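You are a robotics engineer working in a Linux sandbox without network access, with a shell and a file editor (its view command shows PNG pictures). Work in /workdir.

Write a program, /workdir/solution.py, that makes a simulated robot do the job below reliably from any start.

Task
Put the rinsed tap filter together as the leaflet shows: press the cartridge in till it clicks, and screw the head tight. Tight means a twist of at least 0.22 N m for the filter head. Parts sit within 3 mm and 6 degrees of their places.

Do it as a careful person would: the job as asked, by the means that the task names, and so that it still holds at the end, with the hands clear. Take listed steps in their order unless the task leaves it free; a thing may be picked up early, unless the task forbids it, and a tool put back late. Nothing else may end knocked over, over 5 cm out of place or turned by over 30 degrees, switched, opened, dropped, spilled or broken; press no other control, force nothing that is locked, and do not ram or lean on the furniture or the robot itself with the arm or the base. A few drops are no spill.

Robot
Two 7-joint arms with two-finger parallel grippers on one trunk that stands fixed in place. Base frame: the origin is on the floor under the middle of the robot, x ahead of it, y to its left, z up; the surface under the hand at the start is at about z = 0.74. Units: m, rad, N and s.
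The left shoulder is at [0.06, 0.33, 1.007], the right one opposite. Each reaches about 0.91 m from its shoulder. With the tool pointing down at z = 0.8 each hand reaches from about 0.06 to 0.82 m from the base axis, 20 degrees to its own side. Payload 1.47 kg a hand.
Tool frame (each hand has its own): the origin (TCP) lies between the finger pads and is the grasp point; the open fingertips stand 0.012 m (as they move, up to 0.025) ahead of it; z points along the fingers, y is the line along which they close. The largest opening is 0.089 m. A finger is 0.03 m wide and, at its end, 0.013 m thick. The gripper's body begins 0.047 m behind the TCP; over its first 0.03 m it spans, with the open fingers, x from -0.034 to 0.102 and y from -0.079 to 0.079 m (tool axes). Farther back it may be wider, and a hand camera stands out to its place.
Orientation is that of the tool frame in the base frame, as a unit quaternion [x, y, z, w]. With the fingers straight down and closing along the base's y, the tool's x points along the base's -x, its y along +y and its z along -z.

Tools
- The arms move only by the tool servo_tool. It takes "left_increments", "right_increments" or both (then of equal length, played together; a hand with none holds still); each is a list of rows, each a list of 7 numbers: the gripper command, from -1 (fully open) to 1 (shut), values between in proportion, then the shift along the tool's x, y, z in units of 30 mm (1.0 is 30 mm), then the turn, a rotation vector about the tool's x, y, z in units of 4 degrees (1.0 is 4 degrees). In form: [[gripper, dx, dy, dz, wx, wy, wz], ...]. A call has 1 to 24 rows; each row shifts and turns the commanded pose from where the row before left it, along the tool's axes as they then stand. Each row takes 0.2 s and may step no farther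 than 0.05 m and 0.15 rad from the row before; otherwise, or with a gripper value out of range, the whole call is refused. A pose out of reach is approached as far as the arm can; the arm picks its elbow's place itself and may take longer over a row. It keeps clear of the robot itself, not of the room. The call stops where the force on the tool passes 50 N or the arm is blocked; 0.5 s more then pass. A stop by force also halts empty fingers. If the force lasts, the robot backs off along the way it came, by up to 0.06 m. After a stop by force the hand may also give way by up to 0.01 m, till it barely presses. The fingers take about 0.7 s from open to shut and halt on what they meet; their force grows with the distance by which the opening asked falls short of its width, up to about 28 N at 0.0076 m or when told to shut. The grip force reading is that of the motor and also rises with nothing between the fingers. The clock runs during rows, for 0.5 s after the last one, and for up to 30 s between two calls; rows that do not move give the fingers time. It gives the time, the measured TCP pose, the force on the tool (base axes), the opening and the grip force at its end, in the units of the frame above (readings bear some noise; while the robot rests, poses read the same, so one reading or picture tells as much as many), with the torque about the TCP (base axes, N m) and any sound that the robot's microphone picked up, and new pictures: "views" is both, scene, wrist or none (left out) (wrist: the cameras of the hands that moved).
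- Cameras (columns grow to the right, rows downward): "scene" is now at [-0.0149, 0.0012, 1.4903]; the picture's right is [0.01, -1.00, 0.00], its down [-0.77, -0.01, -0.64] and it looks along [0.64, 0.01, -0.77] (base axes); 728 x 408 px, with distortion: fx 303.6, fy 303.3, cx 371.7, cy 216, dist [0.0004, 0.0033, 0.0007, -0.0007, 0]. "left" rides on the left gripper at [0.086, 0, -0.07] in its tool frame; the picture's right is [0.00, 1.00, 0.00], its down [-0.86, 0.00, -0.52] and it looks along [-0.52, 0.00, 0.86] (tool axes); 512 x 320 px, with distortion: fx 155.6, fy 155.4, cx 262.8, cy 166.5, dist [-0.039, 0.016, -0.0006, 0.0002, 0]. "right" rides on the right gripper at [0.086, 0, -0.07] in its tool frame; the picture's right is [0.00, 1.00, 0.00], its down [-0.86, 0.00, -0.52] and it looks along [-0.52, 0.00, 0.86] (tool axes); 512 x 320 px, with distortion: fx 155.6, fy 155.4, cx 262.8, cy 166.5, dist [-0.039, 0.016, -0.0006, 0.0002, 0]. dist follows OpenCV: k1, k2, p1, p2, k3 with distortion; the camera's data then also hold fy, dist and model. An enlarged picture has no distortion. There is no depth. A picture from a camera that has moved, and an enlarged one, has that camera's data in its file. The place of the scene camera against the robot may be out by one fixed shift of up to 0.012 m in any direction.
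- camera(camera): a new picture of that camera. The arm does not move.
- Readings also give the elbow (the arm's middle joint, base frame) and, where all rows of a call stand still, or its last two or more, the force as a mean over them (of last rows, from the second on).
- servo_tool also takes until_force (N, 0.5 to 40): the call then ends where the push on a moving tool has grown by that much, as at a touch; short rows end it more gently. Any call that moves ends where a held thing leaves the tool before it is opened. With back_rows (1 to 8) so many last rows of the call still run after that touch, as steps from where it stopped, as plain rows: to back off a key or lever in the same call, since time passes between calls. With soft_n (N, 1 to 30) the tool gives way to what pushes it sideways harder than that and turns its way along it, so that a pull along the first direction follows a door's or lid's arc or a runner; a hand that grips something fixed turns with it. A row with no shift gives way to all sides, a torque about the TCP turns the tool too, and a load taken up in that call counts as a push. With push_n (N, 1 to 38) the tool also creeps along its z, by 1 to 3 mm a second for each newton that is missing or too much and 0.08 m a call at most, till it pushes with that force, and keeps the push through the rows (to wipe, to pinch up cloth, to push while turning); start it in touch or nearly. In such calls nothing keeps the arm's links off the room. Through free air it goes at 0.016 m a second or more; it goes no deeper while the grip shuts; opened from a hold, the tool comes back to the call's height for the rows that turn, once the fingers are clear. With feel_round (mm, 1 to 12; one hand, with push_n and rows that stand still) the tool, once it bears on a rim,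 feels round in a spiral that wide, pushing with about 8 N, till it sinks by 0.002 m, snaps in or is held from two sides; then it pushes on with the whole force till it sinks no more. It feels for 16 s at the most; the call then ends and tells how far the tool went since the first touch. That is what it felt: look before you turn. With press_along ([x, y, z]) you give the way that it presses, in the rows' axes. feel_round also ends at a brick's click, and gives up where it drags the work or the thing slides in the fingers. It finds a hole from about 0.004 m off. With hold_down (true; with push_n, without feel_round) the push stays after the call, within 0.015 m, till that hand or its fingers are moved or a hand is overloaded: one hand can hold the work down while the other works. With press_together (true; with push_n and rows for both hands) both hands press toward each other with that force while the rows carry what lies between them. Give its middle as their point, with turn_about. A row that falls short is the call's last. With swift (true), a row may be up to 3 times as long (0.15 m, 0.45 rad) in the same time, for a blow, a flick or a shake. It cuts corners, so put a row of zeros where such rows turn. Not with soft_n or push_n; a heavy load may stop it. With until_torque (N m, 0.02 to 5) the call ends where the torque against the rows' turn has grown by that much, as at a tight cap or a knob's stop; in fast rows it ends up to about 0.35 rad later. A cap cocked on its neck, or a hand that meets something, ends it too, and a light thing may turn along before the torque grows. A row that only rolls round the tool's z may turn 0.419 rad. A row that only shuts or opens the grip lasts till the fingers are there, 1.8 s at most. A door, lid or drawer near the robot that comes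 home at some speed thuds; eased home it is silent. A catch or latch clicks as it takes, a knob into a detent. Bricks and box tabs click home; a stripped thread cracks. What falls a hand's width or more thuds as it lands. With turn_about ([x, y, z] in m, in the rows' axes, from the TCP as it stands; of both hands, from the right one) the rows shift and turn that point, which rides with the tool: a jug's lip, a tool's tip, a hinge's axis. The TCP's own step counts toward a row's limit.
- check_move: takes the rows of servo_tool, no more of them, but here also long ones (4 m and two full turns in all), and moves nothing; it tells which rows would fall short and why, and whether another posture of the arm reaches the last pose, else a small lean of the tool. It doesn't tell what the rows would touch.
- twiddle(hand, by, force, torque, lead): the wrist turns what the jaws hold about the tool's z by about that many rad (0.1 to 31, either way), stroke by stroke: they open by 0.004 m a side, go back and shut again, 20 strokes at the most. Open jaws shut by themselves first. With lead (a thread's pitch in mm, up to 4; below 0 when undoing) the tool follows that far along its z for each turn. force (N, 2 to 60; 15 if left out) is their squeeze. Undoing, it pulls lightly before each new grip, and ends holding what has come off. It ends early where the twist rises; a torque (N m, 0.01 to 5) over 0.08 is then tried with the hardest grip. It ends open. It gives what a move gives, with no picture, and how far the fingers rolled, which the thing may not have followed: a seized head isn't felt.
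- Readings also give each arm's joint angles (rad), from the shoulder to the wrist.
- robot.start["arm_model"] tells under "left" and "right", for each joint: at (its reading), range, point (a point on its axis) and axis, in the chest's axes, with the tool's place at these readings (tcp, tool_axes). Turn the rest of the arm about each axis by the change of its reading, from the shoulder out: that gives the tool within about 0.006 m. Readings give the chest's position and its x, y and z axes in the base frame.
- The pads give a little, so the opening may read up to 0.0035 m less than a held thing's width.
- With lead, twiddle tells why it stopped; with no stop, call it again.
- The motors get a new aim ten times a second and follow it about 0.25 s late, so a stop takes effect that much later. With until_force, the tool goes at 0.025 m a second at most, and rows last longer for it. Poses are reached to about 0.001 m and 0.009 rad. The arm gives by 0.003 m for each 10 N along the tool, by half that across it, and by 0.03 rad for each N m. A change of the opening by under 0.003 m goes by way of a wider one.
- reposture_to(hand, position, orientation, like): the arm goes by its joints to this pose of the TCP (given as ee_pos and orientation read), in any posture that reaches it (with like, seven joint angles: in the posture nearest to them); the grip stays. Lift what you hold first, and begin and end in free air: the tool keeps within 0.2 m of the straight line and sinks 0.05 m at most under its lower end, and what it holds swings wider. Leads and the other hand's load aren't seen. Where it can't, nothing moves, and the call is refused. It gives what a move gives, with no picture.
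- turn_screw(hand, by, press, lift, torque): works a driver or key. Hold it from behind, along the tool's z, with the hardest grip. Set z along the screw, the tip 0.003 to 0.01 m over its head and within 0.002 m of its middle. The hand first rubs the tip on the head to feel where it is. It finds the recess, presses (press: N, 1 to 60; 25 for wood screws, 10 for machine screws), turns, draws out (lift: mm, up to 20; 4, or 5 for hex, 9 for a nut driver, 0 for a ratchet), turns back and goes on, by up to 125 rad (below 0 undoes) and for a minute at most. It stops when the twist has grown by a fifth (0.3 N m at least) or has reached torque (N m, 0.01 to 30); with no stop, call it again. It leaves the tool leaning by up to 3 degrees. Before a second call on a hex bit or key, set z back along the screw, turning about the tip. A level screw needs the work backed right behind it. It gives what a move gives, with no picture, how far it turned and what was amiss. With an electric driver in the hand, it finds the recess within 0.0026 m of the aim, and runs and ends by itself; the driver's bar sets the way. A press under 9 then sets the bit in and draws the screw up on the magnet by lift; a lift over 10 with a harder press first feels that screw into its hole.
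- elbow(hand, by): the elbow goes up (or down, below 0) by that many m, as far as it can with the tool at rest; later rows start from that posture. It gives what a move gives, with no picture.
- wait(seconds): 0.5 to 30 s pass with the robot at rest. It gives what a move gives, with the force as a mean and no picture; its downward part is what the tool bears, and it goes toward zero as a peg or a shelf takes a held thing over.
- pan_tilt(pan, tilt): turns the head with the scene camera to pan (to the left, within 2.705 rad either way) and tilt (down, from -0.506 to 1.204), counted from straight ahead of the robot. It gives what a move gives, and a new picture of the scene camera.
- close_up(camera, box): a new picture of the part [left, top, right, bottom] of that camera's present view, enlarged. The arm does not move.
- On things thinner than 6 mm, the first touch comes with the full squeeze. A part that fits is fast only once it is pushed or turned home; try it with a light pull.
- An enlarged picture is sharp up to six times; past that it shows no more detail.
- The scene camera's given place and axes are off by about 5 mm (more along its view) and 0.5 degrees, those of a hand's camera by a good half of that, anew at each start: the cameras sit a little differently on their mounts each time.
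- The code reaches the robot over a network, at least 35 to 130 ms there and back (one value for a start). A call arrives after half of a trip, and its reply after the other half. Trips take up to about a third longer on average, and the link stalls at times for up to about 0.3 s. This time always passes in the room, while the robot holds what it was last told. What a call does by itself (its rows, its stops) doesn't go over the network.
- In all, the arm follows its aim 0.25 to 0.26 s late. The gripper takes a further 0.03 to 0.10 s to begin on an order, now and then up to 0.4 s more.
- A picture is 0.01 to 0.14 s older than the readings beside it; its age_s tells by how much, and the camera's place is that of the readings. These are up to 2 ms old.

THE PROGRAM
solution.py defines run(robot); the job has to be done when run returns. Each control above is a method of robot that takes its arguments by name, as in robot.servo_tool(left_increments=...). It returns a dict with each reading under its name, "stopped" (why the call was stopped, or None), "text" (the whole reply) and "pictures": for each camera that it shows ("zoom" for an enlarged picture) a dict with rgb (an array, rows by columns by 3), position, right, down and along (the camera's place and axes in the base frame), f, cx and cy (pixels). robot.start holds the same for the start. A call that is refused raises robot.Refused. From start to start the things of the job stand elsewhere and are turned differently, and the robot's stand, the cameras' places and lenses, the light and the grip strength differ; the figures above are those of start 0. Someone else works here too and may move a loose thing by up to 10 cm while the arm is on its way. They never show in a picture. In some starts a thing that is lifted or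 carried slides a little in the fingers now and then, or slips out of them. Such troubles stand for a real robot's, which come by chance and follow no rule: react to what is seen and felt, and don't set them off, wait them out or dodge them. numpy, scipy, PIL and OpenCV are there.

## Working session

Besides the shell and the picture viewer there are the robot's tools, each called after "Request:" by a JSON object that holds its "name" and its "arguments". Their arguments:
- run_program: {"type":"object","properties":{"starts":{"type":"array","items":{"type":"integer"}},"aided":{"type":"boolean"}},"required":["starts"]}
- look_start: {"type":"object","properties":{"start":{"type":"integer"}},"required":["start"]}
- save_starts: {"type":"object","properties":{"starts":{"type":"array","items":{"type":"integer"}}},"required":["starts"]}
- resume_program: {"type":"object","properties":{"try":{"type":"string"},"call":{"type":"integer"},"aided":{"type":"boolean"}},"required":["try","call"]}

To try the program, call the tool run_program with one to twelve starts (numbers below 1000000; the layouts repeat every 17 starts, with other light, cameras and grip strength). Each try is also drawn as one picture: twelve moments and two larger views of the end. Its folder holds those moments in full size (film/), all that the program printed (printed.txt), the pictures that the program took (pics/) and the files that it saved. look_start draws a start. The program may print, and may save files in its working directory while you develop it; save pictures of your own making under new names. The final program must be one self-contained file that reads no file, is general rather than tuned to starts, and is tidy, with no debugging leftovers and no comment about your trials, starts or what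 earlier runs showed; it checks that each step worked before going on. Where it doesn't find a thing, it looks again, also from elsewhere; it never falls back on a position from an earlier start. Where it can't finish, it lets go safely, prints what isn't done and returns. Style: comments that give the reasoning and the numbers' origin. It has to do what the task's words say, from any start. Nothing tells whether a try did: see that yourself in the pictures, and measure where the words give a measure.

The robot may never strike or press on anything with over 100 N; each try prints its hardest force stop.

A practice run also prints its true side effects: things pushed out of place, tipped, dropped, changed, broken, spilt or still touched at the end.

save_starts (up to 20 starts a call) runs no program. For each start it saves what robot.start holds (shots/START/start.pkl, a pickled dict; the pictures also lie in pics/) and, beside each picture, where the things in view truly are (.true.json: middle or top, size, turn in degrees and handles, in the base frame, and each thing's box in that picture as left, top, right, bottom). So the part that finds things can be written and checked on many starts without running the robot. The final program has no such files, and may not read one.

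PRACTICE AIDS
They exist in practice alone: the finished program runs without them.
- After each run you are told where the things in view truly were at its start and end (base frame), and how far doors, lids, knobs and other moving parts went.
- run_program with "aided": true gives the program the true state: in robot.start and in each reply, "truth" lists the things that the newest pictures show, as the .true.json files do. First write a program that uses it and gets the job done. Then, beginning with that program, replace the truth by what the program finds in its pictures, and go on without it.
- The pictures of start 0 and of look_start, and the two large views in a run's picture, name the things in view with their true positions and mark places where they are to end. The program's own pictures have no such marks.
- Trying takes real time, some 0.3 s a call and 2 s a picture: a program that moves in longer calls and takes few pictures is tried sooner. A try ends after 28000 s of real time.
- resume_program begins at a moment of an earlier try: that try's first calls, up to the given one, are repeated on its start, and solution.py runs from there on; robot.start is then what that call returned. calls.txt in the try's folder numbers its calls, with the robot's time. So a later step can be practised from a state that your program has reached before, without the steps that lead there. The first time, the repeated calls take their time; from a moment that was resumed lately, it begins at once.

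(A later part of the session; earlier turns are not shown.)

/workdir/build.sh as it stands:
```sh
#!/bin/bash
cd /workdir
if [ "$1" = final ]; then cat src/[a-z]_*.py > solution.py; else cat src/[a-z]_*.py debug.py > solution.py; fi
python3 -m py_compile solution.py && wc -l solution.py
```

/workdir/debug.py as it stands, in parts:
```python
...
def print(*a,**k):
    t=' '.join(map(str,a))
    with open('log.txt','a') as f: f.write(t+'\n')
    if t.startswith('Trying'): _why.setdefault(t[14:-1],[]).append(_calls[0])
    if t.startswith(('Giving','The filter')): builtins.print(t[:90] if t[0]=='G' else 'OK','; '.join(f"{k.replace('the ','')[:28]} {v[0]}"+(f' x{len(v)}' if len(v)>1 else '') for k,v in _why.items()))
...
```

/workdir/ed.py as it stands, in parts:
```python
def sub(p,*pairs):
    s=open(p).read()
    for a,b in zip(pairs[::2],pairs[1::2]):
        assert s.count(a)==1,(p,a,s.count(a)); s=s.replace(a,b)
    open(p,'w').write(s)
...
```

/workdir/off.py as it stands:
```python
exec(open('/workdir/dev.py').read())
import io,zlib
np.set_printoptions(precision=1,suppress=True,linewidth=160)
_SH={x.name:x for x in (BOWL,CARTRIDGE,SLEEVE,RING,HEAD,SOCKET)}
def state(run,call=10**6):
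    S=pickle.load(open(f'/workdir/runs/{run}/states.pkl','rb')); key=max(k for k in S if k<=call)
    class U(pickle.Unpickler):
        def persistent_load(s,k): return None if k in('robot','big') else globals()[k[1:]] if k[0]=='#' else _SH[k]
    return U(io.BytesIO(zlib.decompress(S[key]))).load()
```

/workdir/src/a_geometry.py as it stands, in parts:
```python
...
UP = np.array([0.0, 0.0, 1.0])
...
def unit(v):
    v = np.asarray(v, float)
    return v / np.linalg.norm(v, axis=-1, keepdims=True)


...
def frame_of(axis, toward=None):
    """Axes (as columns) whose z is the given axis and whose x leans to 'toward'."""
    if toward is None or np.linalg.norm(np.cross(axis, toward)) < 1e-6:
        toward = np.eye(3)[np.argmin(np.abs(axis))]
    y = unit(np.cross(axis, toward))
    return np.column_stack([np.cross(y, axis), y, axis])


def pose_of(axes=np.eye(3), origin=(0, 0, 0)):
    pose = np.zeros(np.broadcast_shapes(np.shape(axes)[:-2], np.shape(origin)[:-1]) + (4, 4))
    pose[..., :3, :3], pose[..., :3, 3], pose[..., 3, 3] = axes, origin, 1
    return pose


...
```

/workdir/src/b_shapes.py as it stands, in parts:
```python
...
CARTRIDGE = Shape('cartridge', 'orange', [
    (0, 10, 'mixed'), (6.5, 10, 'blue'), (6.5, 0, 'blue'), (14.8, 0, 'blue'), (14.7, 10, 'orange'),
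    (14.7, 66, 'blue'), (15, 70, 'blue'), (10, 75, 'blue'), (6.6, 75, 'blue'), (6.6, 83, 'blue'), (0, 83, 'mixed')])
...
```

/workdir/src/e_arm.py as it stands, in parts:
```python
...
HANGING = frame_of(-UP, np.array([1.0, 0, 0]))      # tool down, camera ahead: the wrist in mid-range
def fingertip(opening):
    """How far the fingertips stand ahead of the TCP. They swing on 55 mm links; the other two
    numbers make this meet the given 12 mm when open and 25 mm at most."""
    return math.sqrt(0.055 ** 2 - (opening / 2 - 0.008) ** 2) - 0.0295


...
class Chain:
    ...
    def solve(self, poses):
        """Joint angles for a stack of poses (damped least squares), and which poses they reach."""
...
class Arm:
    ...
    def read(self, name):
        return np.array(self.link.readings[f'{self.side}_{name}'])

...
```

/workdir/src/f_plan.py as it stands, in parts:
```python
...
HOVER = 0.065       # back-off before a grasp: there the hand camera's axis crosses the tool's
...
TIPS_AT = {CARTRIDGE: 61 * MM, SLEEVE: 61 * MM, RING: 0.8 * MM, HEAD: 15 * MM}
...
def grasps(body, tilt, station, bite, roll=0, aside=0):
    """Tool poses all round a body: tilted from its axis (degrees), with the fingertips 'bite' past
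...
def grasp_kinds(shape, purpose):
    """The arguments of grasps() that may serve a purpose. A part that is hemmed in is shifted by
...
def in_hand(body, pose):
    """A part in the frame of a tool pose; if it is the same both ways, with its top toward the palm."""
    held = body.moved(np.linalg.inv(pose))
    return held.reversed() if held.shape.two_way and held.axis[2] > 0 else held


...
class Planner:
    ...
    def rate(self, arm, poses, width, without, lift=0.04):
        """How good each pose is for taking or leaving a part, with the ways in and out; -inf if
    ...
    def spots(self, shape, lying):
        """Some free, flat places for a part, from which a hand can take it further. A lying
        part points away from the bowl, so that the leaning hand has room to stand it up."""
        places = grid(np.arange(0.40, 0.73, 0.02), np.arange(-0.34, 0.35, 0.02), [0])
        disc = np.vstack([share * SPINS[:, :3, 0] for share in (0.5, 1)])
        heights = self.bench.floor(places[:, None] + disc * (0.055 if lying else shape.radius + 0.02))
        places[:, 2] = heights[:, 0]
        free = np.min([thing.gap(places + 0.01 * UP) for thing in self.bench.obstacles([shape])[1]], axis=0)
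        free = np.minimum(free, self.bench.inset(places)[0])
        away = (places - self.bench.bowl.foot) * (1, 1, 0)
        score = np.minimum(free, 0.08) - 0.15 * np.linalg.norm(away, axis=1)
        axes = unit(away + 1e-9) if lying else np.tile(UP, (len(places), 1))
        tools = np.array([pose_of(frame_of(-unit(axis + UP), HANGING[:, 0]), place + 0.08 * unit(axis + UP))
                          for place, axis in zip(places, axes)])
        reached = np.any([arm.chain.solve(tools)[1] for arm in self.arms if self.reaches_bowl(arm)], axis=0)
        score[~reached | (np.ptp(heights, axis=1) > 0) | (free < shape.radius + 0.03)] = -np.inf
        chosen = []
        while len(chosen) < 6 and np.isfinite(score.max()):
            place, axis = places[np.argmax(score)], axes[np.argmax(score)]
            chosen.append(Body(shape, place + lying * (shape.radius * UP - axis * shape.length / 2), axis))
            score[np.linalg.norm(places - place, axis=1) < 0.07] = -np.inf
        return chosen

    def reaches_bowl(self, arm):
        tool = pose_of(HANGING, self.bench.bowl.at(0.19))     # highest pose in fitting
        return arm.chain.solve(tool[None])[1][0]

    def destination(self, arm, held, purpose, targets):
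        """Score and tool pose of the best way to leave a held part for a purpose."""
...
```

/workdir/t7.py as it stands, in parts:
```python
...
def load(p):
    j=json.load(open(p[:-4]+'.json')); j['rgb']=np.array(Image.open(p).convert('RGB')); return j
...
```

```bash
cd /workdir; cat src/c_vision.py src/d_search.py
```

```text
# ---------------------------------------------------------------- pictures

class View:
    """A picture with its camera. 'tint' is the colour of the grey plate in that camera."""

    def __init__(self, picture, tint=(1, 1, 1)):
        self.rgb = picture['rgb'].astype(np.float32) / np.float32(tint)
        self.size = np.array(self.rgb.shape[1::-1])
        self.eye = np.array(picture['position'], float)
        self.axes = Rotation.from_matrix(
            np.column_stack([picture['right'], picture['down'], picture['along']])).as_matrix()
        self.focal = np.array([picture['f'], picture.get('fy', picture['f'])])
        self.centre = np.array([picture['cx'], picture['cy']])
        self.dist = picture.get('dist')
        self.blockers = []      # things that may stand between this camera and a part
        self._scores = {}

    def correct(self, error):
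        """Moves the camera by a mounting error (shift, turn) given in its own axes."""
        self.eye = self.eye + self.axes @ error[:3]
        self.axes = self.axes @ rot(error[3:])
        return self

    def depth(self, points):
        return (points - self.eye) @ self.axes[:, 2]

    def pixel(self, points, error=None):
        local = (points - self.eye) @ self.axes
        if error is not None:
            local = (local - error[:3]) @ rot(error[3:])
        xy = local[..., :2] / np.maximum(local[..., 2:], 1e-3)
        if self.dist is not None:
            k1, k2, p1, p2, k3 = self.dist
            x, y = xy[..., 0], xy[..., 1]
            r2 = x * x + y * y
            gain = 1 + r2 * (k1 + r2 * (k2 + r2 * k3))
            xy = np.stack([x * gain + 2 * p1 * x * y + p2 * (r2 + 2 * x * x),
                           y * gain + 2 * p2 * x * y + p1 * (r2 + 2 * y * y)], axis=-1)
        return self.centre + self.focal * xy

    def rays(self, pixels):
        xy = (pixels - self.centre) / self.focal
        if self.dist is not None:
            xy = cv2.undistortPoints(xy.reshape(-1, 1, 2), np.eye(3), np.array(self.dist)).reshape(-1, 2)
        return unit(np.column_stack([xy, np.ones(len(xy))]) @ self.axes.T)

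    def inside(self, pixels, margin=0):
        return np.all((pixels >= margin) & (pixels <= self.size - 1 - margin), axis=-1)

    def colour_at(self, points):
        """The usual colour at those of the points that are in the picture."""
        pixels = self.pixel(points)
        return np.median(sample(self.rgb, pixels[self.inside(pixels)]), axis=0)

    def score(self, colour):
        """How much each pixel looks like the colour, 0 to 1."""
        if colour not in self._scores:
            # Logs of colour ratios do not depend on shading; the offset calms dark pixels. Each
            # ramp runs from just outside the surroundings' values to just inside the part's.
            red, green, blue = np.moveaxis(np.log(cv2.GaussianBlur(self.rgb, (0, 0), 0.7) + 8), -1, 0)
            warm, cool, light = red - green, blue - green, (red + green + blue) / 3
            light = light - np.median(light)
            self._scores[colour] = {
                'blue': lambda: ramp(cool, 0.15, 0.4),
                'green': lambda: ramp(np.minimum(-warm, -cool), 0.1, 0.35),
                'red': lambda: ramp(warm, 0.35, 0.7) * ramp(cool, -0.6, -0.4),
                'orange': lambda: ramp(np.minimum(1.4 * warm, -cool), 0.12, 0.28) * ramp(-warm, -0.65, -0.45),
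                'white': lambda: ramp(red - np.median(red), 0.25, 0.5) * ramp(cool, -0.35, -0.25),
                'grey': lambda: ramp(warm, -0.17, -0.06) * ramp(-light, -0.25, -0.1),
                'bright': lambda: light / 0.3,      # only its steps count
            }[colour]().astype(np.float32)
        return self._scores[colour]

    def blocked(self, points):
        reach = np.linalg.norm(points - self.eye, axis=1)
        rays = (points - self.eye) / reach[:, None]
        hidden = np.zeros(len(points), bool)
        for thing in self.blockers:
            hidden |= thing.distance(self.eye, rays) < reach - 0.7 * MM
        return hidden


def sample(image, pixels):
    """Bilinear look-up at an array of pixel places of any shape."""
    flat = pixels.reshape(-1, 2).astype(np.float32)
    padded = np.resize(flat, (len(flat) // 1024 + 1, 1024, 2))
    values = cv2.remap(image, padded, None, cv2.INTER_LINEAR, borderMode=cv2.BORDER_REPLICATE)
    return values.reshape(-1, *image.shape[2:])[:len(flat)].reshape(*pixels.shape[:-1], *image.shape[2:])


class Edges:
    """The colour edges that a body should show in a view, paired with the edges that are there."""

    def __init__(self, view, body, search):
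        axes = frame_of(body.axis, view.eye - body.foot)
        eye = (view.eye - body.foot) @ axes
        self.view = view
        self.scale = max(view.depth(body.middle), 0.03) / view.focal[0]     # metres a pixel
        local, tangents = body.shape.contours(eye, max(1.5 * MM, 2 * self.scale))
        points = body.foot + local @ axes.T
        pixels = view.pixel(points)
        along = unit(view.pixel(points + 0.1 * MM * tangents @ axes.T) - pixels + 1e-9)
        normals = np.column_stack([-along[:, 1], along[:, 0]])

        # Keep the contours that have a sure colour on one side and another on the far side,
        # with the normal pointing away from the sure colour.
        step = max(0.8, 0.6 * MM / self.scale)
        sides = [body.shape.hit(eye, view.rays(pixels + s * step * normals) @ axes)[1] for s in (-1, 1)]
        vague = ('air', 'mixed', 'black', 'shade')
        swap = np.isin(sides[0], vague)
        colours = np.where(swap, sides[1], sides[0])
        normals[swap] *= -1
        keep = (sides[0] != sides[1]) & ~np.isin(colours, vague) & view.inside(pixels, 4)
        if body.shape is BOWL:
            keep &= (sides[0] != 'mixed') & (sides[1] != 'mixed')
        for s in (-1.5, 1.5):
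            keep &= ~view.blocked(points + s * MM * normals @ view.axes[:, :2].T)
        points, pixels, normals, colours = points[keep], pixels[keep], normals[keep], colours[keep]
        self.sure = ((sides[0] != 'mixed') & (sides[1] != 'mixed'))[keep]

        # Along each normal, take the nearest place where that colour ends.
        span = int(np.clip(search / self.scale, 3, 60))
        width = 3 if self.scale < 0.6 * MM else 2
        offsets = np.arange(-span - width, span + width + 1)
        lines = pixels[:, None] + offsets[:, None] * normals[:, None]
        profile = np.zeros(lines.shape[:2])
        for colour in np.unique(colours):
            profile[colours == colour] = sample(view.score(colour), lines[colours == colour])
        total = np.cumsum(np.pad(profile, ((0, 0), (1, 0))), axis=1)
        at = np.arange(width, len(offsets) - width)
        drop = (total[:, at] - total[:, at - width] - total[:, at + width + 1] + total[:, at + 1]) / width
        best = np.argmax(np.minimum(drop, 0.9) * (1 - 0.35 * np.abs(offsets[at]) / span), axis=1)
        self.found = drop[np.arange(len(best)), best] > 0.45
        spots = pixels + offsets[at][best, None] * normals

        # To a fraction of a pixel: where the colour is halfway between that of the two sides.
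        fine = np.arange(-width - 1, width + 1.1, 0.5)
        for _ in range(2):
            rgb = sample(view.rgb, spots[:, None] + fine[:, None] * normals[:, None])
            near, far = rgb[:, :2].mean(axis=1), rgb[:, -2:].mean(axis=1)
            change = np.abs(np.einsum('nkc,nc->nk', np.diff(rgb, axis=1), near - far)) ** 2 + 1e-6
            middle = change @ (fine[1:] + fine[:-1]) / 2 / change.sum(axis=1)
            spots = spots + middle[:, None] * normals
        self.points, self.spots, self.normals = points, spots, normals

    def misses(self, points=None, error=None):
        """How far each model edge is from the edge found, in pixels."""
        pixels = self.view.pixel(self.points if points is None else points, error)
        return ((pixels - self.spots) * self.normals).sum(axis=1)


def fit(body, views, searches=(6, 3, 1.5, 1), trust=(20 * MM, 0.5), mount=False):
    """Moves the body until its edges lie on those in the views. 'searches' are the distances (mm)
    searched in successive rounds, 'trust' the spread allowed to the given place and axis. With
    'mount', the cameras' common mounting error is fitted too, and the views are corrected by it.
    Returns the body, the share of its edges that were found in place, and that error."""
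    first, error = body, np.zeros(6)
    # The hand cameras sit within about 3 mm and 0.3 degrees of their given places.
    spread = np.concatenate([np.ones(3) * trust[0], np.full(2, trust[1])] + [np.full(3, 3 * MM), np.full(3, 0.006)] * mount)
    for search in searches:
        edges = [Edges(view, body, search * MM) for view in views]
        found = np.concatenate([e.found for e in edges])
        if found.sum() < 12:
            return body, 0.0, error
        tolerance = np.concatenate([np.full(len(e.found), max(0.5, 0.2 * search * MM / e.scale)) for e in edges])
        pivot, across = body.middle, frame_of(body.axis)[:, :2]

        def misses(x):
            turn = rot(across @ x[3:5])
            return np.concatenate([e.misses((e.points - pivot) @ turn.T + pivot + x[:3], x[5:] if mount else None)
                                   for e in edges])

        drift = np.concatenate([pivot - first.middle, np.cross(first.axis, body.axis) @ across, error[:6 * mount]])
        x = np.zeros(len(spread))
        slope = np.column_stack([(misses(1e-5 * unit_step) - misses(x)) / 1e-5 for unit_step in np.eye(len(x))])
        for round_ in range(6):
            miss = misses(x)
            # Cauchy weights; neighbouring edges err alike, so ten count as one against the prior.
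            weight = found / (1 + (miss / (tolerance * max(1, 3 - round_))) ** 2) / tolerance ** 2 / 10
            x = x - np.linalg.solve(slope.T @ (slope * weight[:, None]) + np.diag(spread ** -2.0),
                                    slope.T @ (weight * miss) + (x + drift) / spread ** 2)
        body = body.moved(about(pivot, rot(across @ x[3:5]))).shifted(x[:3])
        if mount:
            error = error + x[5:]
            for view in views:
                view.correct(x[5:])
    limit = np.concatenate([np.full(len(e.found), max(1.0, 0.5 * MM / e.scale)) for e in edges])
    sure = np.concatenate([e.sure for e in edges])
    if mount:
        x[5:] = 0
    good = found & (np.abs(misses(x)) < limit)
    return body, good[sure].sum() / max(sure.sum(), 20), error
def likeness(view, body, shifts):
    """For each shift of the body: how much of it shows its colours, less how much of its
    surroundings does. 1 is a perfect match."""
    span = math.hypot(body.shape.radius, body.shape.length / 2) + 6 * MM
    steps = np.arange(-span, span, 2 * MM)
    points = body.middle + grid(steps, steps) @ frame_of(unit(body.middle - view.eye))[:, :2].T
    rays = unit(points - view.eye)
    distance, colours = body.hit(view.eye, rays)
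    solid = np.isfinite(distance)
    points[solid] = view.eye + distance[solid, None] * rays[solid]
    near = cv2.dilate(solid.reshape(len(steps), -1).astype(np.uint8), np.ones((7, 7))).ravel() > 0
    points, colours = points[near], np.where(colours == 'bright', 'white', colours)[near]
    pixels = view.pixel(points)
    seen = view.inside(pixels) & ~view.blocked(points)
    slides = view.pixel(body.middle + shifts) - view.pixel(body.middle)

    def mean(colour, where):
        chosen = pixels[seen & where]
        chosen = chosen[np.linspace(0, len(chosen) - 1, min(len(chosen), 150)).astype(int)]
        return sample(view.score(colour), chosen + slides[:, None]).sum(axis=1) / max(len(chosen), 20)

    own = [c for c in ('white', 'orange', 'green', 'red', 'blue') if np.any(colours == c)]
    others = ~np.isin(colours, ('mixed', 'shade'))
    return sum(mean(c, colours == c) - mean(c, others & (colours != c)) for c in own) / max(len(own), 1) + 0 * shifts[:, 0]


def confirm(view, guess, searches=(5, 3, 1.5, 1)):
    """Fits a body to the view from a near guess. Returns it and how sure that is, 0 to 1."""
    body, quality, _ = fit(guess, [view], searches, trust=(8 * MM, 0.25))
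    return body, (quality + likeness(view, body, np.zeros((1, 3)))[0]) / 2


def best_of(view, guesses, tried=3, allowed=lambda points: True):
    """The surest fit from the best matching guesses, each a body and the shifts that it may have."""
    rated = []
    for body, shifts in guesses:
        match = likeness(view, body, shifts) * allowed(body.middle + shifts)
        rated.append((match.max(), body.shifted(shifts[np.argmax(match)])))
    fits = [confirm(view, body) for match, body in sorted(rated, key=lambda r: -r[0])[:tried] if match > 0.25]
    return max(fits, key=lambda f: f[1], default=(None, 0.0))


def resting_axes(shape):
    """The ways in which a shape can rest on a flat surface."""
    axes = [UP] if shape.two_way else [UP, -UP]
    if shape is not RING:
        axes += [rot(UP * math.radians(a))[:, 0] for a in range(0, 180 if shape.two_way else 360, 15)]
    return axes


def search(shape, view, bench):
    """Looks for a shape anywhere in the view. Returns the best body and how sure that is (0 to 1)."""
    # Seeds: the places on the table, as seen from above, that show most of the shape's colour.
    xs, ys = np.arange(*REACH_X, 2.5 * MM), np.arange(*REACH_Y, 2.5 * MM)
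    places = grid(xs, ys, [bench.table + shape.length / 2])
    pixels = view.pixel(places)
    amount = sample(view.score(shape.colour), pixels) * view.inside(pixels) * (view.depth(places) > 0)
    amount = cv2.GaussianBlur(amount.reshape(len(xs), -1).astype(np.float32), (0, 0), shape.radius / (3 * MM)).ravel()
    amount *= bench.is_open(places, 2 * shape.radius)
    near, shifts = np.arange(-6, 7, 3) * MM, np.arange(-30, 31, 3) * MM
    perched = bench.on_bowl(shape)
    if shape is RING:       # it may hang askew round the sleeve
        perched += [perched[1].moved(about(perched[1].middle, rot(tilt * rot(way * UP)[:, 0]))).shifted(0.01 * tilt * UP)
                    for tilt, way in np.radians(grid([20, 40], range(0, 360, 45)))]
    guesses = [(body, grid(near, near, near)) for body in perched]
    for _ in range(5):
        seed = places[np.argmax(amount)]
        if amount.max() < 0.04:
            break
        amount *= np.linalg.norm(places - seed, axis=1) > 0.05
        for axis in resting_axes(shape):
            body = Body(shape, seed - axis * shape.length / 2, axis)
            guesses.append((bench.rested(body, view.eye), grid(shifts, shifts, [0])))
    return best_of(view, guesses, 4, lambda points: bench.is_open(points, 0))


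def find_sheet(view, colour, sides, xs, ys, yaws):
    """The pose (a shift and a yaw) at which the sides of a sheet best part its colour from what
    lies round it, and that contrast. A side is (from, to, outward) in the sheet's frame."""
    line = np.vstack([np.linspace(a, b, 20) for a, b, _ in sides])
    out = np.repeat([side[2] for side in sides], 20, axis=0)
    steps = np.array([xs[1] - xs[0], ys[1] - ys[0], yaws[1] - yaws[0]])
    places = grid(xs, ys, yaws)
    for band in (20, 10, 5, 3, 3):
        poses = pose_of(rot(places[:, 2:] * UP), places * (1, 1, 0))
        pattern = np.vstack([line + share * band * MM * out for share in (-1, -0.4, 0.4, 1)])
        signs = np.repeat([1, -1], len(pattern) // 2) * 2 / len(pattern)
        contrast = np.concatenate([sample(view.score(colour), view.pixel(carried(some, pattern))) @ signs
                                   for some in np.array_split(poses, len(poses) // 1000 + 1)])
        best = np.argmax(contrast)
        steps = steps / 2.5
        places = places[best] + grid(*[np.arange(-3, 4)] * 3) * steps
    return poses[best], contrast[best]


# ---------------------------------------------------------------- the bench

TABLE = 0.74                                    # given; corrected once the bowl is measured
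REACH_X, REACH_Y = (0.25, 0.95), (-0.8, 0.8)    # what the hands can get to
# The fixtures, as measured in pictures: the plate with the bowl's socket in its middle, two rails
# that hold the ring 8 mm up, and the leaflet, an A3 sheet that leans back on a stand.
PLATE = np.array([0.11, 0.18, 0.010])           # half sides, thickness
SOCKET = Shape('socket', None, [(0, 0, 'mixed'), (42, 0, 'mixed'), (42, 12, 'mixed'), (0, 12, 'mixed')])
TABLE_FRONT, TABLE_HALF = 0.205, 0.6            # from the plate's middle to the table's edges
COUNTER = 0.02                                  # a counter at the left end is this much higher
RAILS = np.array([0.022, 0.036, 0.008])         # half sides of the pair, height
LEAFLET_HALF, LEAFLET_HIGH, LEAFLET_LEAN = 0.21, 0.297, math.radians(27)
# Height of each part's foot over the bowl's when it is home: the bowl's floor, its shoulder,
# the ring's top.
SEAT = {CARTRIDGE: 6 * MM, SLEEVE: 6 * MM, RING: 50 * MM, HEAD: 54 * MM}


class Bench:
    """What is known of the table and the things on it."""

    def __init__(self, view):
        """Finds the plate and the leaflet in a view from the robot's head."""
        self.table, self.bowl, self.rails = TABLE, None, None
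        self.parts = {}         # where each loose part was last seen
        self.fitted = []        # the shapes that are home
        x, y, top = PLATE + TABLE * UP
        sides = [((s * x, -y, top), (s * x, y, top), (s, 0, 0)) for s in (-1, 1)]
        sides += [((-x, s * y, top), (x, s * y, top), (0, s, 0)) for s in (-1, 1)]
        self.plate, plate_sure = find_sheet(view, 'grey', sides, np.arange(0.36, 0.85, 0.02),
                                            np.arange(-0.36, 0.37, 0.02), np.radians(np.arange(-90, 90, 10)))
        # Only the leaflet's lower third is seen against the table.
        slope = rot([0, LEAFLET_LEAN, 0])[:, 2]
        feet = [np.array([0, s * LEAFLET_HALF, TABLE]) for s in (-1, 1)]
        sides = [(feet[0], feet[1], -slope)] * 2 + [(f, f + 0.1 * slope, (0, np.sign(f[1]), 0)) for f in feet]
        self.leaflet, leaflet_sure = find_sheet(view, 'white', sides, np.arange(0.5, 1.1, 0.02),
                                                np.arange(-0.44, 0.45, 0.02), np.radians(np.arange(-50, 51, 6)))
        bowl = Body(BOWL, self.plate[:3, 3] + top * UP)
        shifts = grid(*[np.arange(-20, 21, 2) * MM] * 2, [0])
        match = likeness(view, bowl, shifts)
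        bowl, _, _ = fit(bowl.shifted(shifts[np.argmax(match)]), [view], (4, 2), trust=(5 * MM, 0.001))
        self.bowl = self.rested(bowl, view.eye)
        self.sure = min(plate_sure, leaflet_sure, match.max())

    def anchor(self, bowl):
        """Moves all that is known so that it agrees with a better measure of the bowl."""
        shift = bowl.foot - self.bowl.foot
        self.bowl, self.table = bowl, self.table + shift[2]
        self.plate[:2, 3] = bowl.foot[:2]
        self.leaflet[:2, 3] += shift[:2]
        self.parts = {shape: body.shifted(shift) for shape, body in self.parts.items()}
        return shift

    def put_rails_under(self, ring):
        self.rails = Box(RAILS * (-1, -1, 0), RAILS + (self.table + PLATE[2]) * UP,
                         pose_of(self.plate[:3, :3], ring.foot * (1, 1, 0)))

    def plate_points(self):
        return carried(self.plate, grid(np.linspace(-0.9, 0.9, 15), np.linspace(-0.9, 0.9, 25), [1]) * PLATE) + self.table * UP

    def ledges(self, pad=0.0):
        """The low fixtures: the plate, the counter and the rails."""
        plate = Box(-(PLATE + pad) * (1, 1, 0), (*PLATE[:2] + pad, self.table + PLATE[2]), self.plate)
        counter = Box((-1, TABLE_HALF - pad, 0), (1, 1, self.table + COUNTER), self.plate)
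        return [box for box in (plate, counter, self.rails) if box]

    def inset(self, points):
        """How far the points are inside the table's front and ends."""
        local = (points - self.plate[:3, 3]) @ self.plate[:3, :3]
        return local[..., 0] + TABLE_FRONT, TABLE_HALF - np.abs(local[..., 1])

    def floor(self, points):
        """Height of the surface under the points."""
        height = np.full(points.shape[:-1], self.table)
        for box in self.ledges():
            height[box.gap(points * (1, 1, 0) + TABLE / 2 * UP) < 0] = box.high[2]
        return height

    def rested(self, body, eye):
        """The body slid along the line of sight, on which one picture is vague, till it lies on something."""
        sight = unit(body.middle - eye)
        for _ in range(2):
            skin = body.skin()
            body = body.shifted(sight / sight[2] * np.max(self.floor(skin) - skin[:, 2]))
        return body

    def is_open(self, points, margin):
        """Whether a part could lie there: over the table, and not behind the leaflet, whose
        drawings have the parts' colours."""
        local = (points - self.leaflet[:3, 3]) @ self.leaflet[:3, :3]
        hidden = (local[..., 0] > margin) & (np.abs(local[..., 1]) < LEAFLET_HALF + 0.6 * local[..., 0])
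        return ~hidden & (np.minimum(*self.inset(points)) > -0.02 - margin)

    def on_bowl(self, shape):
        """Places at which a part may sit on the bowl: home, or caught higher up."""
        return [Body(shape, self.bowl.at(SEAT[shape] + up * MM)) for up in (0, 10, 20, 30)]

    def is_on_bowl(self, body):
        offset = body.middle - self.bowl.foot
        return np.hypot(*offset[:2]) < BOWL.radius and offset[2] > 0.03

    def clear_of_filter(self, shape):
        """How far over its seat a part is 15 mm clear of what is built so far."""
        top = max([BOWL.length] + [SEAT[s] + s.length for s in self.fitted])
        return top - SEAT[shape] + 15 * MM

    def bodies(self, without=()):
        """The bowl and the parts. Leaving out the bowl leaves out all that is fitted to it."""
        built = [self.bowl] + [Body(s, self.bowl.at(SEAT[s])) for s in self.fitted]
        return [b for b in built * (BOWL not in without) + list(self.parts.values()) if b.shape not in without]

    def obstacles(self, without=()):
        """The low fixtures, and everything else. The sheet is taken 6 mm nearer than it is seen."""
        leaning = self.leaflet @ pose_of(rot([0, LEAFLET_LEAN, 0]), self.table * UP)
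        side = LEAFLET_HALF + 0.01
        things = [Box((-6 * MM, -side, -0.01), (0.1, side, LEAFLET_HIGH + 0.01), leaning), Body(SOCKET, self.bowl.foot)]
        return self.ledges(2 * MM), things + self.bodies(without)
```

```bash
cd /workdir; ./build.sh; cat > t8.py <<'EOF'
exec(open('/workdir/off.py').read())
job=state('038_start118',100)
for a in job.arms: a.held=None
P=job.planner; b=job.bench
print({k.name:(v.middle*1000,v.axis) for k,v in b.parts.items()})
body=b.parts[CARTRIDGE]
print('reach',[P.reaches_bowl(a) for a in job.arms])
poses=grasps(body,*grasp_kinds(CARTRIDGE,'fit')[0])
for a in job.arms:
    r=P.rate(a,poses,0.03,[CARTRIDGE]); print(a.side,r*1000)
    print('dest',[round(P.destination(a,in_hand(body,p),'fit',[])[0]*1000,1) for p in poses[:3]])
for s in P.spots(CARTRIDGE,False): 
    print(s.foot*1000, [np.isfinite(P.rate(a,grasps(s,*grasp_kinds(CARTRIDGE,'fit')[0]),0.03,[CARTRIDGE])).sum() for a in job.arms])
EOF
python3 t8.py; cat dev.py
```

```text
1657 solution.py
{'cartridge': (array([639.2,  79.7, 789.4]), array([-0.,  0.,  1.])), 'sleeve': (array([568.8, 185.4, 758.6]), array([-0.,  1.,  0.])), 'ring': (array([ 608.5, -182.1,  761.2]), array([-0.1, -0. ,  1. ])), 'head': (array([803. , -52.6, 768.2]), array([ 0., -0.,  1.]))}
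reach [np.True_, np.False_]
right [-inf -inf -inf -inf -inf -inf -inf -inf -inf -inf -inf -inf -inf -inf -inf -inf -inf -inf -inf -inf -inf -inf -inf -inf]
dest [np.float64(13.7), np.float64(13.7), np.float64(13.7)]
left [-inf -inf -inf 12.1 12.6 13.1 13.5 13.8 14.1 14.4 14.6 14.7 14.8 14.8 14.8 14.7 14.5 14.3 14.1 13.8 13.4 13.  12.5 -inf]
dest [np.float64(-inf), np.float64(-inf), np.float64(-inf)]
[580.   40.  749.4] [np.int64(20), np.int64(20)]
[ 720.  -180.   749.4] [np.int64(20), np.int64(0)]
[640.   80.  749.4] [np.int64(0), np.int64(20)]
[ 660.  -280.   739.4] [np.int64(20), np.int64(0)]
[ 560.  -280.   739.4] [np.int64(20), np.int64(0)]
[ 720.  -320.   739.4] [np.int64(20), np.int64(0)]
import pickle, glob, time
exec(''.join(open(f).read() for f in sorted(glob.glob('/workdir/src/[a-z]_*.py'))))
np.set_printoptions(precision=2,suppress=True,linewidth=160)
NAMES={'filter cartridge':'CARTRIDGE','mesh sleeve':'SLEEVE','filter head':'HEAD','sealing ring':'RING','filter bowl':'BOWL'}
def true_body(t):
    sh=globals()[NAMES[t['name']]]
    ax=UP
    if t['tilt']>60:
        y=np.radians(t['yaw']+90); ax=np.array([np.cos(y),np.sin(y),0])
    return Body(sh,np.array(t['centre'])-ax*sh.length/2,ax)
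def draw(view,body,search=1.5,zoom=2,im=None):
    e=Edges(view,body,search*MM)
    if im is None: im=cv2.resize(np.clip(view.rgb,0,255).astype(np.uint8)[:,:,::-1],None,fx=zoom,fy=zoom,interpolation=cv2.INTER_CUBIC).copy()
    P=view.pixel(e.points); m=e.misses()
    for p,s,f,mm in zip(P,e.spots,e.found,m):
        c=(0,0,255) if not f else ((0,255,0) if abs(mm)<max(1,0.5*MM/e.scale) else (0,255,255))
        cv2.circle(im,tuple(np.round((p+.5)*zoom-.5).astype(int)),1,c,-1)
    return im
def tint_of(pic,bowl):
    v=View(pic); g=np.mgrid[-0.1:0.1:0.01,-0.17:0.17:0.01].reshape(2,-1).T
    px=v.pixel(np.c_[g+bowl[:2],np.full(len(g),0.75)]); px=px[v.inside(px)]
    c=sample(v.rgb,px); c=np.median(c/c[:,1:2],axis=0); return c
def load_run(s,run='012'):
    D=pickle.load(open(f'/workdir/runs/{run}_start{s}/data.pkl','rb'))
    b=np.array(D['T']['filter bowl']['centre'])
    D['tint']={d['cam']:tint_of(d['pic'],b) for d in D['data'] if d['what']=='all'}
    return D
```

```bash
cd /workdir; cat ed.py; python3 - <<'EOF'
from ed import *
sub('src/f_plan.py', """        tools = np.array([pose_of(frame_of(-unit(axis + UP), HANGING[:, 0]), place + 0.08 * unit(axis + UP))
                          for place, axis in zip(places, axes)])
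""", """        hover = (shape.radius if lying else TIPS_AT[shape]) + fingertip(0) + HOVER + 0.02    # with 20 mm in hand
        tools = np.array([pose_of(frame_of(-way, HANGING[:, 0]), place + hover * way)
                          for place, way in zip(places, unit(axes + UP))])
""")
EOF
python3 t8.py | tail -7; grep -E "GRASP|DELIVER|Trying|DROP|INSPECT|Giving|spot ring" runs/038_start120/log.txt | cut -c1-190
```

```text
def sub(p,*pairs):
    s=open(p).read()
    for a,b in zip(pairs[::2],pairs[1::2]):
        assert s.count(a)==1,(p,a,s.count(a)); s=s.replace(a,b)
    open(p,'w').write(s)
def between(p,a,b,new):
    s=open(p).read(); i=s.index(a); j=s.index(b,i) if b else len(s)
    open(p,'w').write(s[:i]+new+s[j:])
dest [np.float64(-inf), np.float64(-inf), np.float64(-inf)]
[580.   40.  749.4] [np.int64(20), np.int64(20)]
[ 720.  -180.   749.4] [np.int64(20), np.int64(0)]
[ 660.  -280.   739.4] [np.int64(20), np.int64(0)]
[ 560.  -280.   739.4] [np.int64(20), np.int64(0)]
[ 720.  -320.   739.4] [np.int64(20), np.int64(0)]
[ 620.  -340.   739.4] [np.int64(20), np.int64(0)]
[5 8s] spot ring True [0.63] ring mid[ 628.6 -181.6  754.2] tilt4.4  ERR[18.6 -1.6 -5.8] truetilt 0
[43 89s] spot ring True [0.62] ring mid[ 617.5 -184.1  754.3] tilt5.0  ERR[ 7.5 -4.1 -5.7] truetilt 0
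[43 89s] GRASP cartridge right [ 518.5 -172.   826.1] lean 1 q[ 0.3  0.3  0.   2.2  0.   0.7 -0.1]
[53 103s] DELIVER fit right [655.4 -61.2 842.1] lean 0 q[0.4 0.8 0.  1.3 0.  1.1 0.1]
[54 105s] DROP cartridge cartridge mid[ 530.6 -160.2  860.5] tilt0.1 4 19
Trying again: the cartridge slipped out of the fingers.
[57 110s] spot ring True [0.63] ring mid[ 610.3 -182.3  762.1] tilt5.3  ERR[ 0.3 -2.3  2.1] truetilt 0
[57 110s] GRASP cartridge left [ 447.9 -159.6  771.4] lean 31 q[ 1.   0.6  0.   1.8 -1.   0.5 -1.4]
[67 138s] DELIVER stand left [643.4  75.8 813.8] lean 60 q[ 0.1  0.9  0.   1.3  1.1  1.4 -2.2]
[71 149s] DELIVER stand left [ 548.6 -272.2  812.8] lean 37 q[ 0.9  0.9  0.   1.3 -0.7  0.4  1. ]
[81 174s] spot ring True [0.63] ring mid[ 610.5 -181.9  762.1] tilt5.3  ERR[ 0.5 -1.9  2.1] truetilt 0
[81 174s] GRASP cartridge right [ 581.9 -306.8  771.8] lean 29 q[-0.1  0.7  0.   1.5  0.3  1.3  0.5]
[92 196s] DELIVER stand right [ 567.8 -294.2  790.6] lean 60 q[-0.2  1.   0.   1.3  0.7  1.7 -2.6]
[103 217s] spot ring True [0.63] ring mid[ 610.5 -181.9  762. ] tilt5.1  ERR[ 0.5 -1.9  2. ] truetilt 0
[103 217s] GRASP cartridge right [ 559.3 -282.4  826. ] lean 0 q[ 0.1  0.3  0.   2.1  0.   0.7 -0. ]
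[112 230s] DELIVER fit right [655.5 -61.2 841.7] lean 0 q[ 0.4  0.8  0.   1.3 -0.   1.1 -0.1]
[134 259s] INSPECT right [0.84, 0.85, 0.85, 0.85] rise 0.7 square True cartridge mid[655.8 -61.3 798.1] tilt2.0  ERR[-0.2 -1.3  0.1] truetilt 2 top off [1.9 0.8]
[136 265s] spot ring True [0.63] ring mid[ 610.2 -182.1  762.1] tilt5.3  ERR[ 0.2 -2.1  2.1] truetilt 0
[136 265s] GRASP sleeve left [596.  187.9 771.7] lean 30 q[0.1 0.6 0.  1.9 0.8 0.8 1.1]
[149 284s] DELIVER stand left [586.  170.7 782.8] lean 60 q[-0.   1.   0.   1.3  0.8  1.6 -2.5]
[151 290s] DROP sleeve sleeve mid[585.2 157.6 809.2] tilt23.5 25 29
Trying again: the sleeve slipped out of the fingers.
[156 299s] spot ring True [0.64] ring mid[ 610.6 -182.2  761.9] tilt4.8  ERR[ 0.6 -2.2  1.9] truetilt 0
[156 299s] GRASP sleeve left [570.2 174.1 801.2] lean 0 q[ 0.3  0.4  0.   2.  -0.   0.7  0. ]
[168 325s] DELIVER stand left [580.1 158.8 801.1] lean 0 q[ 0.3  0.5  0.   1.9 -0.   0.8  0.1]
[176 336s] spot ring True [0.64] ring mid[ 610.3 -182.   762.1] tilt5.4  ERR[ 0.3 -2.   2.1] truetilt 0
[176 336s] GRASP sleeve left [577.8 159.1 801.2] lean 0 q[ 0.3  0.5  0.   1.9  0.   0.7 -0.1]
[186 357s] DELIVER stand left [580.7 159.3 800.4] lean 0 q[0.3 0.5 0.  1.9 0.  0.8 0.1]
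[194 368s] spot ring True [0.62] ring mid[ 610.3 -182.   762.1] tilt5.3  ERR[ 0.3 -2.   2.1] truetilt 0
[194 368s] GRASP sleeve left [578.4 159.5 790.3] lean 0 q[0.3 0.5 0.  1.9 0.  0.7 0.1]
[204 389s] DELIVER stand left [579.9 160.6 790.6] lean 0 q[ 0.3  0.5  0.   1.9  0.   0.7 -0.1]
[212 400s] spot ring True [0.64] ring mid[ 610.2 -182.1  762.2] tilt5.5  ERR[ 0.2 -2.1  2.2] truetilt 0
[212 400s] GRASP sleeve left [577.9 158.7 801.1] lean 0 q[ 0.3  0.5  0.   1.9 -0.   0.7 -0. ]
[226 426s] DELIVER stand left [579.7 159.5 801.1] lean 0 q[ 0.3  0.5  0.   1.9 -0.   0.8 -0. ]
[234 437s] spot ring True [0.62] ring mid[ 610.2 -182.   762.2] tilt5.5  ERR[ 0.2 -2.   2.2] truetilt 0
[234 437s] GRASP sleeve left [578.3 158.2 790.4] lean 1 q[0.3 0.5 0.  1.9 0.  0.7 0. ]
[244 458s] DELIVER stand left [579.3 160.8 790. ] lean 0 q[ 0.3  0.5  0.   1.9 -0.   0.7 -0.1]
[252 469s] spot ring True [0.64] ring mid[ 610.3 -182.1  762.1] tilt5.3  ERR[ 0.3 -2.1  2.1] truetilt 0
[252 469s] GRASP sleeve left [577.4 159.6 790.4] lean 1 q[0.3 0.5 0.  1.9 0.  0.7 0.1]
[262 493s] DELIVER stand left [580.  160.4 790.8] lean 0 q[ 0.3  0.5  0.   1.9 -0.   0.7  0.1]
[270 504s] spot ring True [0.62] ring mid[ 610.8 -182.1  761.8] tilt4.7  ERR[ 0.8 -2.1  1.8] truetilt 0
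[270 504s] GRASP sleeve left [578.2 160.  801.2] lean 1 q[ 0.3  0.5  0.   1.9  0.   0.7 -0. ]
Trying again: the fingers missed the sleeve.
[283 529s] spot ring True [0.65] ring mid[ 610.6 -182.1  761.9] tilt4.9  ERR[ 0.6 -2.1  1.9] truetilt 0
[283 529s] GRASP sleeve right [484.2 185.5 825.3] lean 0 q[ 0.9  0.8  0.   1.2 -0.   1.1 -0.1]
[295 550s] DELIVER fit right [653.9 -61.6 841.1] lean 0 q[ 0.4  0.7  0.   1.3 -0.   1.1  0. ]
[327 587s] INSPECT right [0.88, 0.88, 0.88, 0.88] rise 0.2 square True sleeve mid[656.4 -60.4 792. ] tilt0.4  ERR[ 0.4 -0.4  0. ] truetilt 0 top off [1.2 0.6]
[329 593s] spot ring True [0.65] ring mid[ 610.3 -182.2  762.1] tilt5.2  ERR[ 0.3 -2.2  2.1] truetilt 0
[329 593s] GRASP ring right [ 608.5 -181.7  782.4] lean 5 q[ 0.3  0.5  0.   1.9 -0.1  0.6  0.6]
[345 613s] DELIVER fit right [656.  -62.3 821. ] lean 0 q[ 0.4  0.8  0.   1.3 -0.   1.   0.1]
[346 616s] DROP ring ring mid[642.6 -79.3 880.9] tilt0.2 10 13
Trying again: the ring slipped out of the fingers.
[351 624s] spot ring False [0.0, 0.43] ring mid[ 610.3 -181.2  760.8] tilt1.0  ERR[-27.7 -98.2 -29.2] truetilt 82
[352 624s] spot ring False [0.0] ring mid[ 610.3 -181.2  760.8] tilt1.0  ERR[-27.7 -98.2 -29.2] truetilt 82
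[353 624s] spot ring False [0.0, 0.48] ring mid[ 610.3 -181.2  760.8] tilt1.0  ERR[-27.7 -98.2 -29.2] truetilt 82
[358 634s] spot ring True [0.0, 0.7] ring mid[615.1 -98.  753.4] tilt3.1  ERR[-22.9 -15.  -36.6] truetilt 82
Trying again: there is no way to take the ring where it is.
[361 642s] spot ring False [-0.01, 0.4] ring mid[615.1 -98.  753.4] tilt3.1  ERR[-22.9 -15.  -36.6] truetilt 82
[362 642s] spot ring False [0.0] ring mid[615.1 -98.  753.4] tilt3.1  ERR[-22.9 -15.  -36.6] truetilt 82
[363 642s] spot ring False [-0.01, 0.47] ring mid[615.1 -98.  753.4] tilt3.1  ERR[-22.9 -15.  -36.6] truetilt 82
[367 651s] spot ring True [0.0, 0.6] ring mid[ 630.5 -107.3  751.9] tilt0.2  ERR[ -7.5 -24.3 -38.1] truetilt 82
Trying again: there is no way to take the ring where it is.
[369 657s] spot ring False [-0.01, 0.45] ring mid[ 630.5 -107.3  751.9] tilt0.2  ERR[ -7.5 -24.3 -38.1] truetilt 82
[370 657s] spot ring False [0.0] ring mid[ 630.5 -107.3  751.9] tilt0.2  ERR[ -7.5 -24.3 -38.1] truetilt 82
[371 657s] spot ring False [-0.01, 0.47] ring mid[ 630.5 -107.3  751.9] tilt0.2  ERR[ -7.5 -24.3 -38.1] truetilt 82
[375 666s] spot ring False [-0.01] ring mid[ 630.5 -107.3  751.9] tilt0.2  ERR[ -7.5 -24.3 -38.1] truetilt 82
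[379 671s] spot ring False [0.0, 0.29] ring mid[ 630.5 -107.3  751.9] tilt0.2  ERR[ -7.5 -24.3 -38.1] truetilt 82
[383 678s] spot ring False [-0.05, 0.49, 0.24, 0.32, 0.32] ring mid[ 630.5 -107.3  751.9] tilt0.2  ERR[ -7.5 -24.3 -38.1] truetilt 82
[387 683s] spot ring False [0.0] ring mid[ 630.5 -107.3  751.9] tilt0.2  ERR[ -7.5 -24.3 -38.1] truetilt 82
[393 698s] spot ring False [-0.11, -0.03, 0.2] ring mid[ 630.5 -107.3  751.9] tilt0.2  ERR[ -7.5 -24.3 -38.1] truetilt 82
[397 706s] spot ring False [0.0] ring mid[ 630.5 -107.3  751.9] tilt0.2  ERR[ -7.5 -24.3 -38.1] truetilt 82
[401 712s] spot ring False [0.0] ring mid[ 630.5 -107.3  751.9] tilt0.2  ERR[ -7.5 -24.3 -38.1] truetilt 82
Giving up: the ring is nowhere to be seen. Not fitted: ring, head.
```

```bash
cd /workdir; cat > t9.py <<'EOF'
exec(open('/workdir/off.py').read())
import json
rows=[]
for s in range(17):
    T={t['name']:t for t in json.load(open(glob.glob(f'shots/{s}/pics/*scene*.true.json')[0]))} if glob.glob(f'shots/{s}/pics/*scene*.true.json') else {}
    print(s,{k.split()[-1]:(np.round(np.array(v.get('centre',v.get('top')))[:2]*1000).astype(int).tolist(),v.get('tilt')) for k,v in T.items() if k.split()[-1] in('bowl','cartridge','sleeve','ring','head')})
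job=state('038_start118',100)
for y in np.arange(-0.3,0.31,0.05):
    xs=np.arange(0.3,0.85,0.005)
    out=[]
    for a in job.arms:
        ok=a.chain.solve(np.array([pose_of(HANGING,(x,y,0.75+0.19)) for x in xs]))[1]
        out.append((xs[ok].min().round(3),xs[ok].max().round(3)) if ok.any() else None)
    print(round(y,2),out)
print(job.arms[0].chain.low,job.arms[0].chain.high)
EOF
python3 t9.py; ls shots/0 shots/0/pics
```

```text
shots/0:
pics
start.pkl

shots/0/pics:
000_left.json
000_left.png
000_left.true.json
000_right.json
000_right.png
000_right.true.json
000_scene.json
000_scene.png
000_scene.true.jsonTraceback (most recent call last):
  File "/workdir/t9.py", line 5, in <module>
    T={t['name']:t for t in json.load(open(glob.glob(f'shots/{s}/pics/*scene*.true.json')[0]))} if glob.glob(f'shots/{s}/pics/*scene*.true.json') else {}
       ~^^^^^^^^
TypeError: string indices must be integers, not 'str'
```

```bash
cd /workdir; head -c 600 shots/0/pics/000_scene.true.json; echo; sed -i "s/for t in json.load(open(glob.glob(f'shots\/{s}\/pics\/\*scene\*.true.json')\[0\]))}/for t in (lambda d: d if isinstance(d,list) else next(v for v in d.values() if isinstance(v,list)))(json.load(open(glob.glob(f'shots\/{s}\/pics\/*scene*.true.json')[0])))}/" t9.py; python3 t9.py
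```

```text
{"time_s": 0.0, "things": [{"name": "mesh sleeve", "centre": [0.702, -0.074, 0.759], "size": [0.039, 0.039, 0.072], "yaw": -92.0, "tilt": 90, "foot_top_z": [0.736, 0.782], "box": [391, 180, 403, 202]}, {"name": "sealing ring", "centre": [0.51, -0.18, 0.76], "size": [0.057, 0.057, 0.004], "yaw": -90.0, "tilt": 0, "foot_top_z": [0.758, 0.762], "box": [426, 230, 446, 246]}, {"name": "filter cartridge", "centre": [0.526, 0.173, 0.755], "size": [0.03, 0.03, 0.083], "yaw": -1.0, "tilt": 90, "foot_top_z": [0.736, 0.774], "box": [303, 228, 332, 239]}, {"name": "filter head", "centre": [0.642, -0.208, 
0 {'sleeve': ([702, -74], 90), 'ring': ([510, -180], 0), 'cartridge': ([526, 173], 90), 'head': ([642, -208], 0), 'bowl': ([555, -60], 0)}
1 {'sleeve': ([599, 181], 90), 'ring': ([610, -180], 0), 'cartridge': ([519, -170], 0), 'head': ([524, 41], 13), 'bowl': ([655, -60], 0)}
2 {'sleeve': ([567, 72], 0), 'ring': ([560, -130], 0), 'cartridge': ([760, -51], 90), 'head': ([469, -11], 12), 'bowl': ([605, -10], 0)}
3 {'sleeve': ([462, 182], 0), 'ring': ([510, -80], 0), 'cartridge': ([661, 10], 0), 'head': ([416, -39], 0), 'bowl': ([555, 40], 0)}
4 {'sleeve': ([364, 27], 0), 'ring': ([460, -180], 0), 'cartridge': ([578, -255], 0), 'head': ([366, -205], 11), 'bowl': ([505, -60], 0)}
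5 {'sleeve': ([642, 224], 90), 'ring': ([510, -130], 0), 'cartridge': ([511, -246], 90), 'head': ([689, -186], 11), 'bowl': ([555, -10], 0)}
6 {'sleeve': ([440, -100], 90), 'ring': ([560, -130], 0), 'cartridge': ([605, 138], 0), 'head': ([753, 83], 0), 'bowl': ([605, -10], 0)}
7 {'sleeve': ([420, -106], 0), 'ring': ([510, -180], 0), 'cartridge': ([651, -57], 0), 'head': ([488, 44], 0), 'bowl': ([555, -60], 0)}
8 {'sleeve': ([703, 104], 0), 'ring': ([560, -30], 0), 'cartridge': ([553, -119], 0), 'head': ([690, 33], 0), 'bowl': ([605, 90], 0)}
9 {'sleeve': ([717, 62], 90), 'ring': ([510, -180], 0), 'cartridge': ([619, -92], 0), 'head': ([468, -79], 0), 'bowl': ([555, -60], 0)}
10 {'sleeve': ([717, -44], 90), 'ring': ([510, -30], 0), 'cartridge': ([429, -29], 0), 'head': ([450, 195], 0), 'bowl': ([555, 90], 0)}
11 {'sleeve': ([699, -95], 0), 'ring': ([560, -180], 0), 'cartridge': ([516, -9], 0), 'head': ([631, 40], 0), 'bowl': ([605, -60], 0)}
12 {'sleeve': ([447, 92], 90), 'ring': ([560, -80], 0), 'cartridge': ([711, 49], 0), 'head': ([574, 202], 0), 'bowl': ([605, 40], 0)}
13 {'sleeve': ([495, 230], 90), 'ring': ([510, -130], 0), 'cartridge': ([642, -43], 0), 'head': ([448, 39], 0), 'bowl': ([555, -10], 0)}
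14 {'sleeve': ([689, 96], 0), 'ring': ([560, -130], 0), 'cartridge': ([733, -20], 0), 'head': ([675, -178], 0), 'bowl': ([605, -10], 0)}
15 {'sleeve': ([384, -158], 90), 'ring': ([510, -230], 0), 'cartridge': ([663, -24], 0), 'head': ([558, 17], 0), 'bowl': ([555, -110], 0)}
16 {'sleeve': ([571, 183], 90), 'ring': ([610, -180], 0), 'cartridge': ([670, 7], 0), 'head': ([806, -52], 0), 'bowl': ([655, -60], 0)}
-0.3 [(np.float64(0.335), np.float64(0.75)), (np.float64(0.3), np.float64(0.345))]
-0.25 [(np.float64(0.325), np.float64(0.745)), (np.float64(0.3), np.float64(0.435))]
-0.2 [(np.float64(0.3), np.float64(0.735)), (np.float64(0.3), np.float64(0.505))]
-0.15 [(np.float64(0.3), np.float64(0.725)), (np.float64(0.3), np.float64(0.555))]
-0.1 [(np.float64(0.3), np.float64(0.71)), (np.float64(0.3), np.float64(0.6))]
-0.05 [(np.float64(0.3), np.float64(0.69)), (np.float64(0.3), np.float64(0.635))]
-0.0 [(np.float64(0.3), np.float64(0.665)), (np.float64(0.3), np.float64(0.665))]
0.05 [(np.float64(0.3), np.float64(0.635)), (np.float64(0.3), np.float64(0.69))]
0.1 [(np.float64(0.3), np.float64(0.6)), (np.float64(0.3), np.float64(0.71))]
0.15 [(np.float64(0.3), np.float64(0.555)), (np.float64(0.3), np.float64(0.725))]
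0.2 [(np.float64(0.3), np.float64(0.5)), (np.float64(0.3), np.float64(0.735))]
0.25 [(np.float64(0.3), np.float64(0.435)), (np.float64(0.325), np.float64(0.745))]
0.3 [(np.float64(0.3), np.float64(0.345)), (np.float64(0.335), np.float64(0.75))]
[-2.6 -1.6 -2.6  0.7 -2.6  0.2 -2.6] [2.6 1.6 2.6 2.7 2.6 2.7 2.6]
```

```bash
cd /workdir; cat build.sh; grep -n "look()" src/*; grep -n "\.rays(" src/*; grep -n "THREAD\b" src/*; python3 -m pyflakes --version; python3 -m pycodestyle --version; awk '{ if (length($0)>120) c++ } END {print c}' src/*.py; awk '{ if (length($0)>120) print FILENAME": "FNR": "length($0) }' src/*.py
```

```text
#!/bin/bash
cd /workdir
if [ "$1" = final ]; then cat src/[a-z]_*.py > solution.py; else cat src/[a-z]_*.py debug.py > solution.py; fi
python3 -m py_compile solution.py && wc -l solution.py
src/c_vision.py:110:        sides = [body.shape.hit(eye, view.rays(pixels + s * step * normals) @ axes)[1] for s in (-1, 1)]
src/g_job.py:10:THREAD = 6 * MM     # the head rests this high over its seat before it is turned
src/g_job.py:362:                if shape is HEAD and (rise < ENGAGED or square and rise < 2 * THREAD):
11
src/c_vision.py: 161: 124
src/d_search.py: 24: 123
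src/d_search.py: 63: 121
src/d_search.py: 153: 127
src/e_arm.py: 143: 121
src/e_arm.py: 169: 126
src/f_plan.py: 86: 124
src/f_plan.py: 212: 128
src/g_job.py: 156: 125
src/g_job.py: 310: 122
src/g_job.py: 336: 121
python3.13: No module named pyflakes
python3.13: No module named pycodestyle
```

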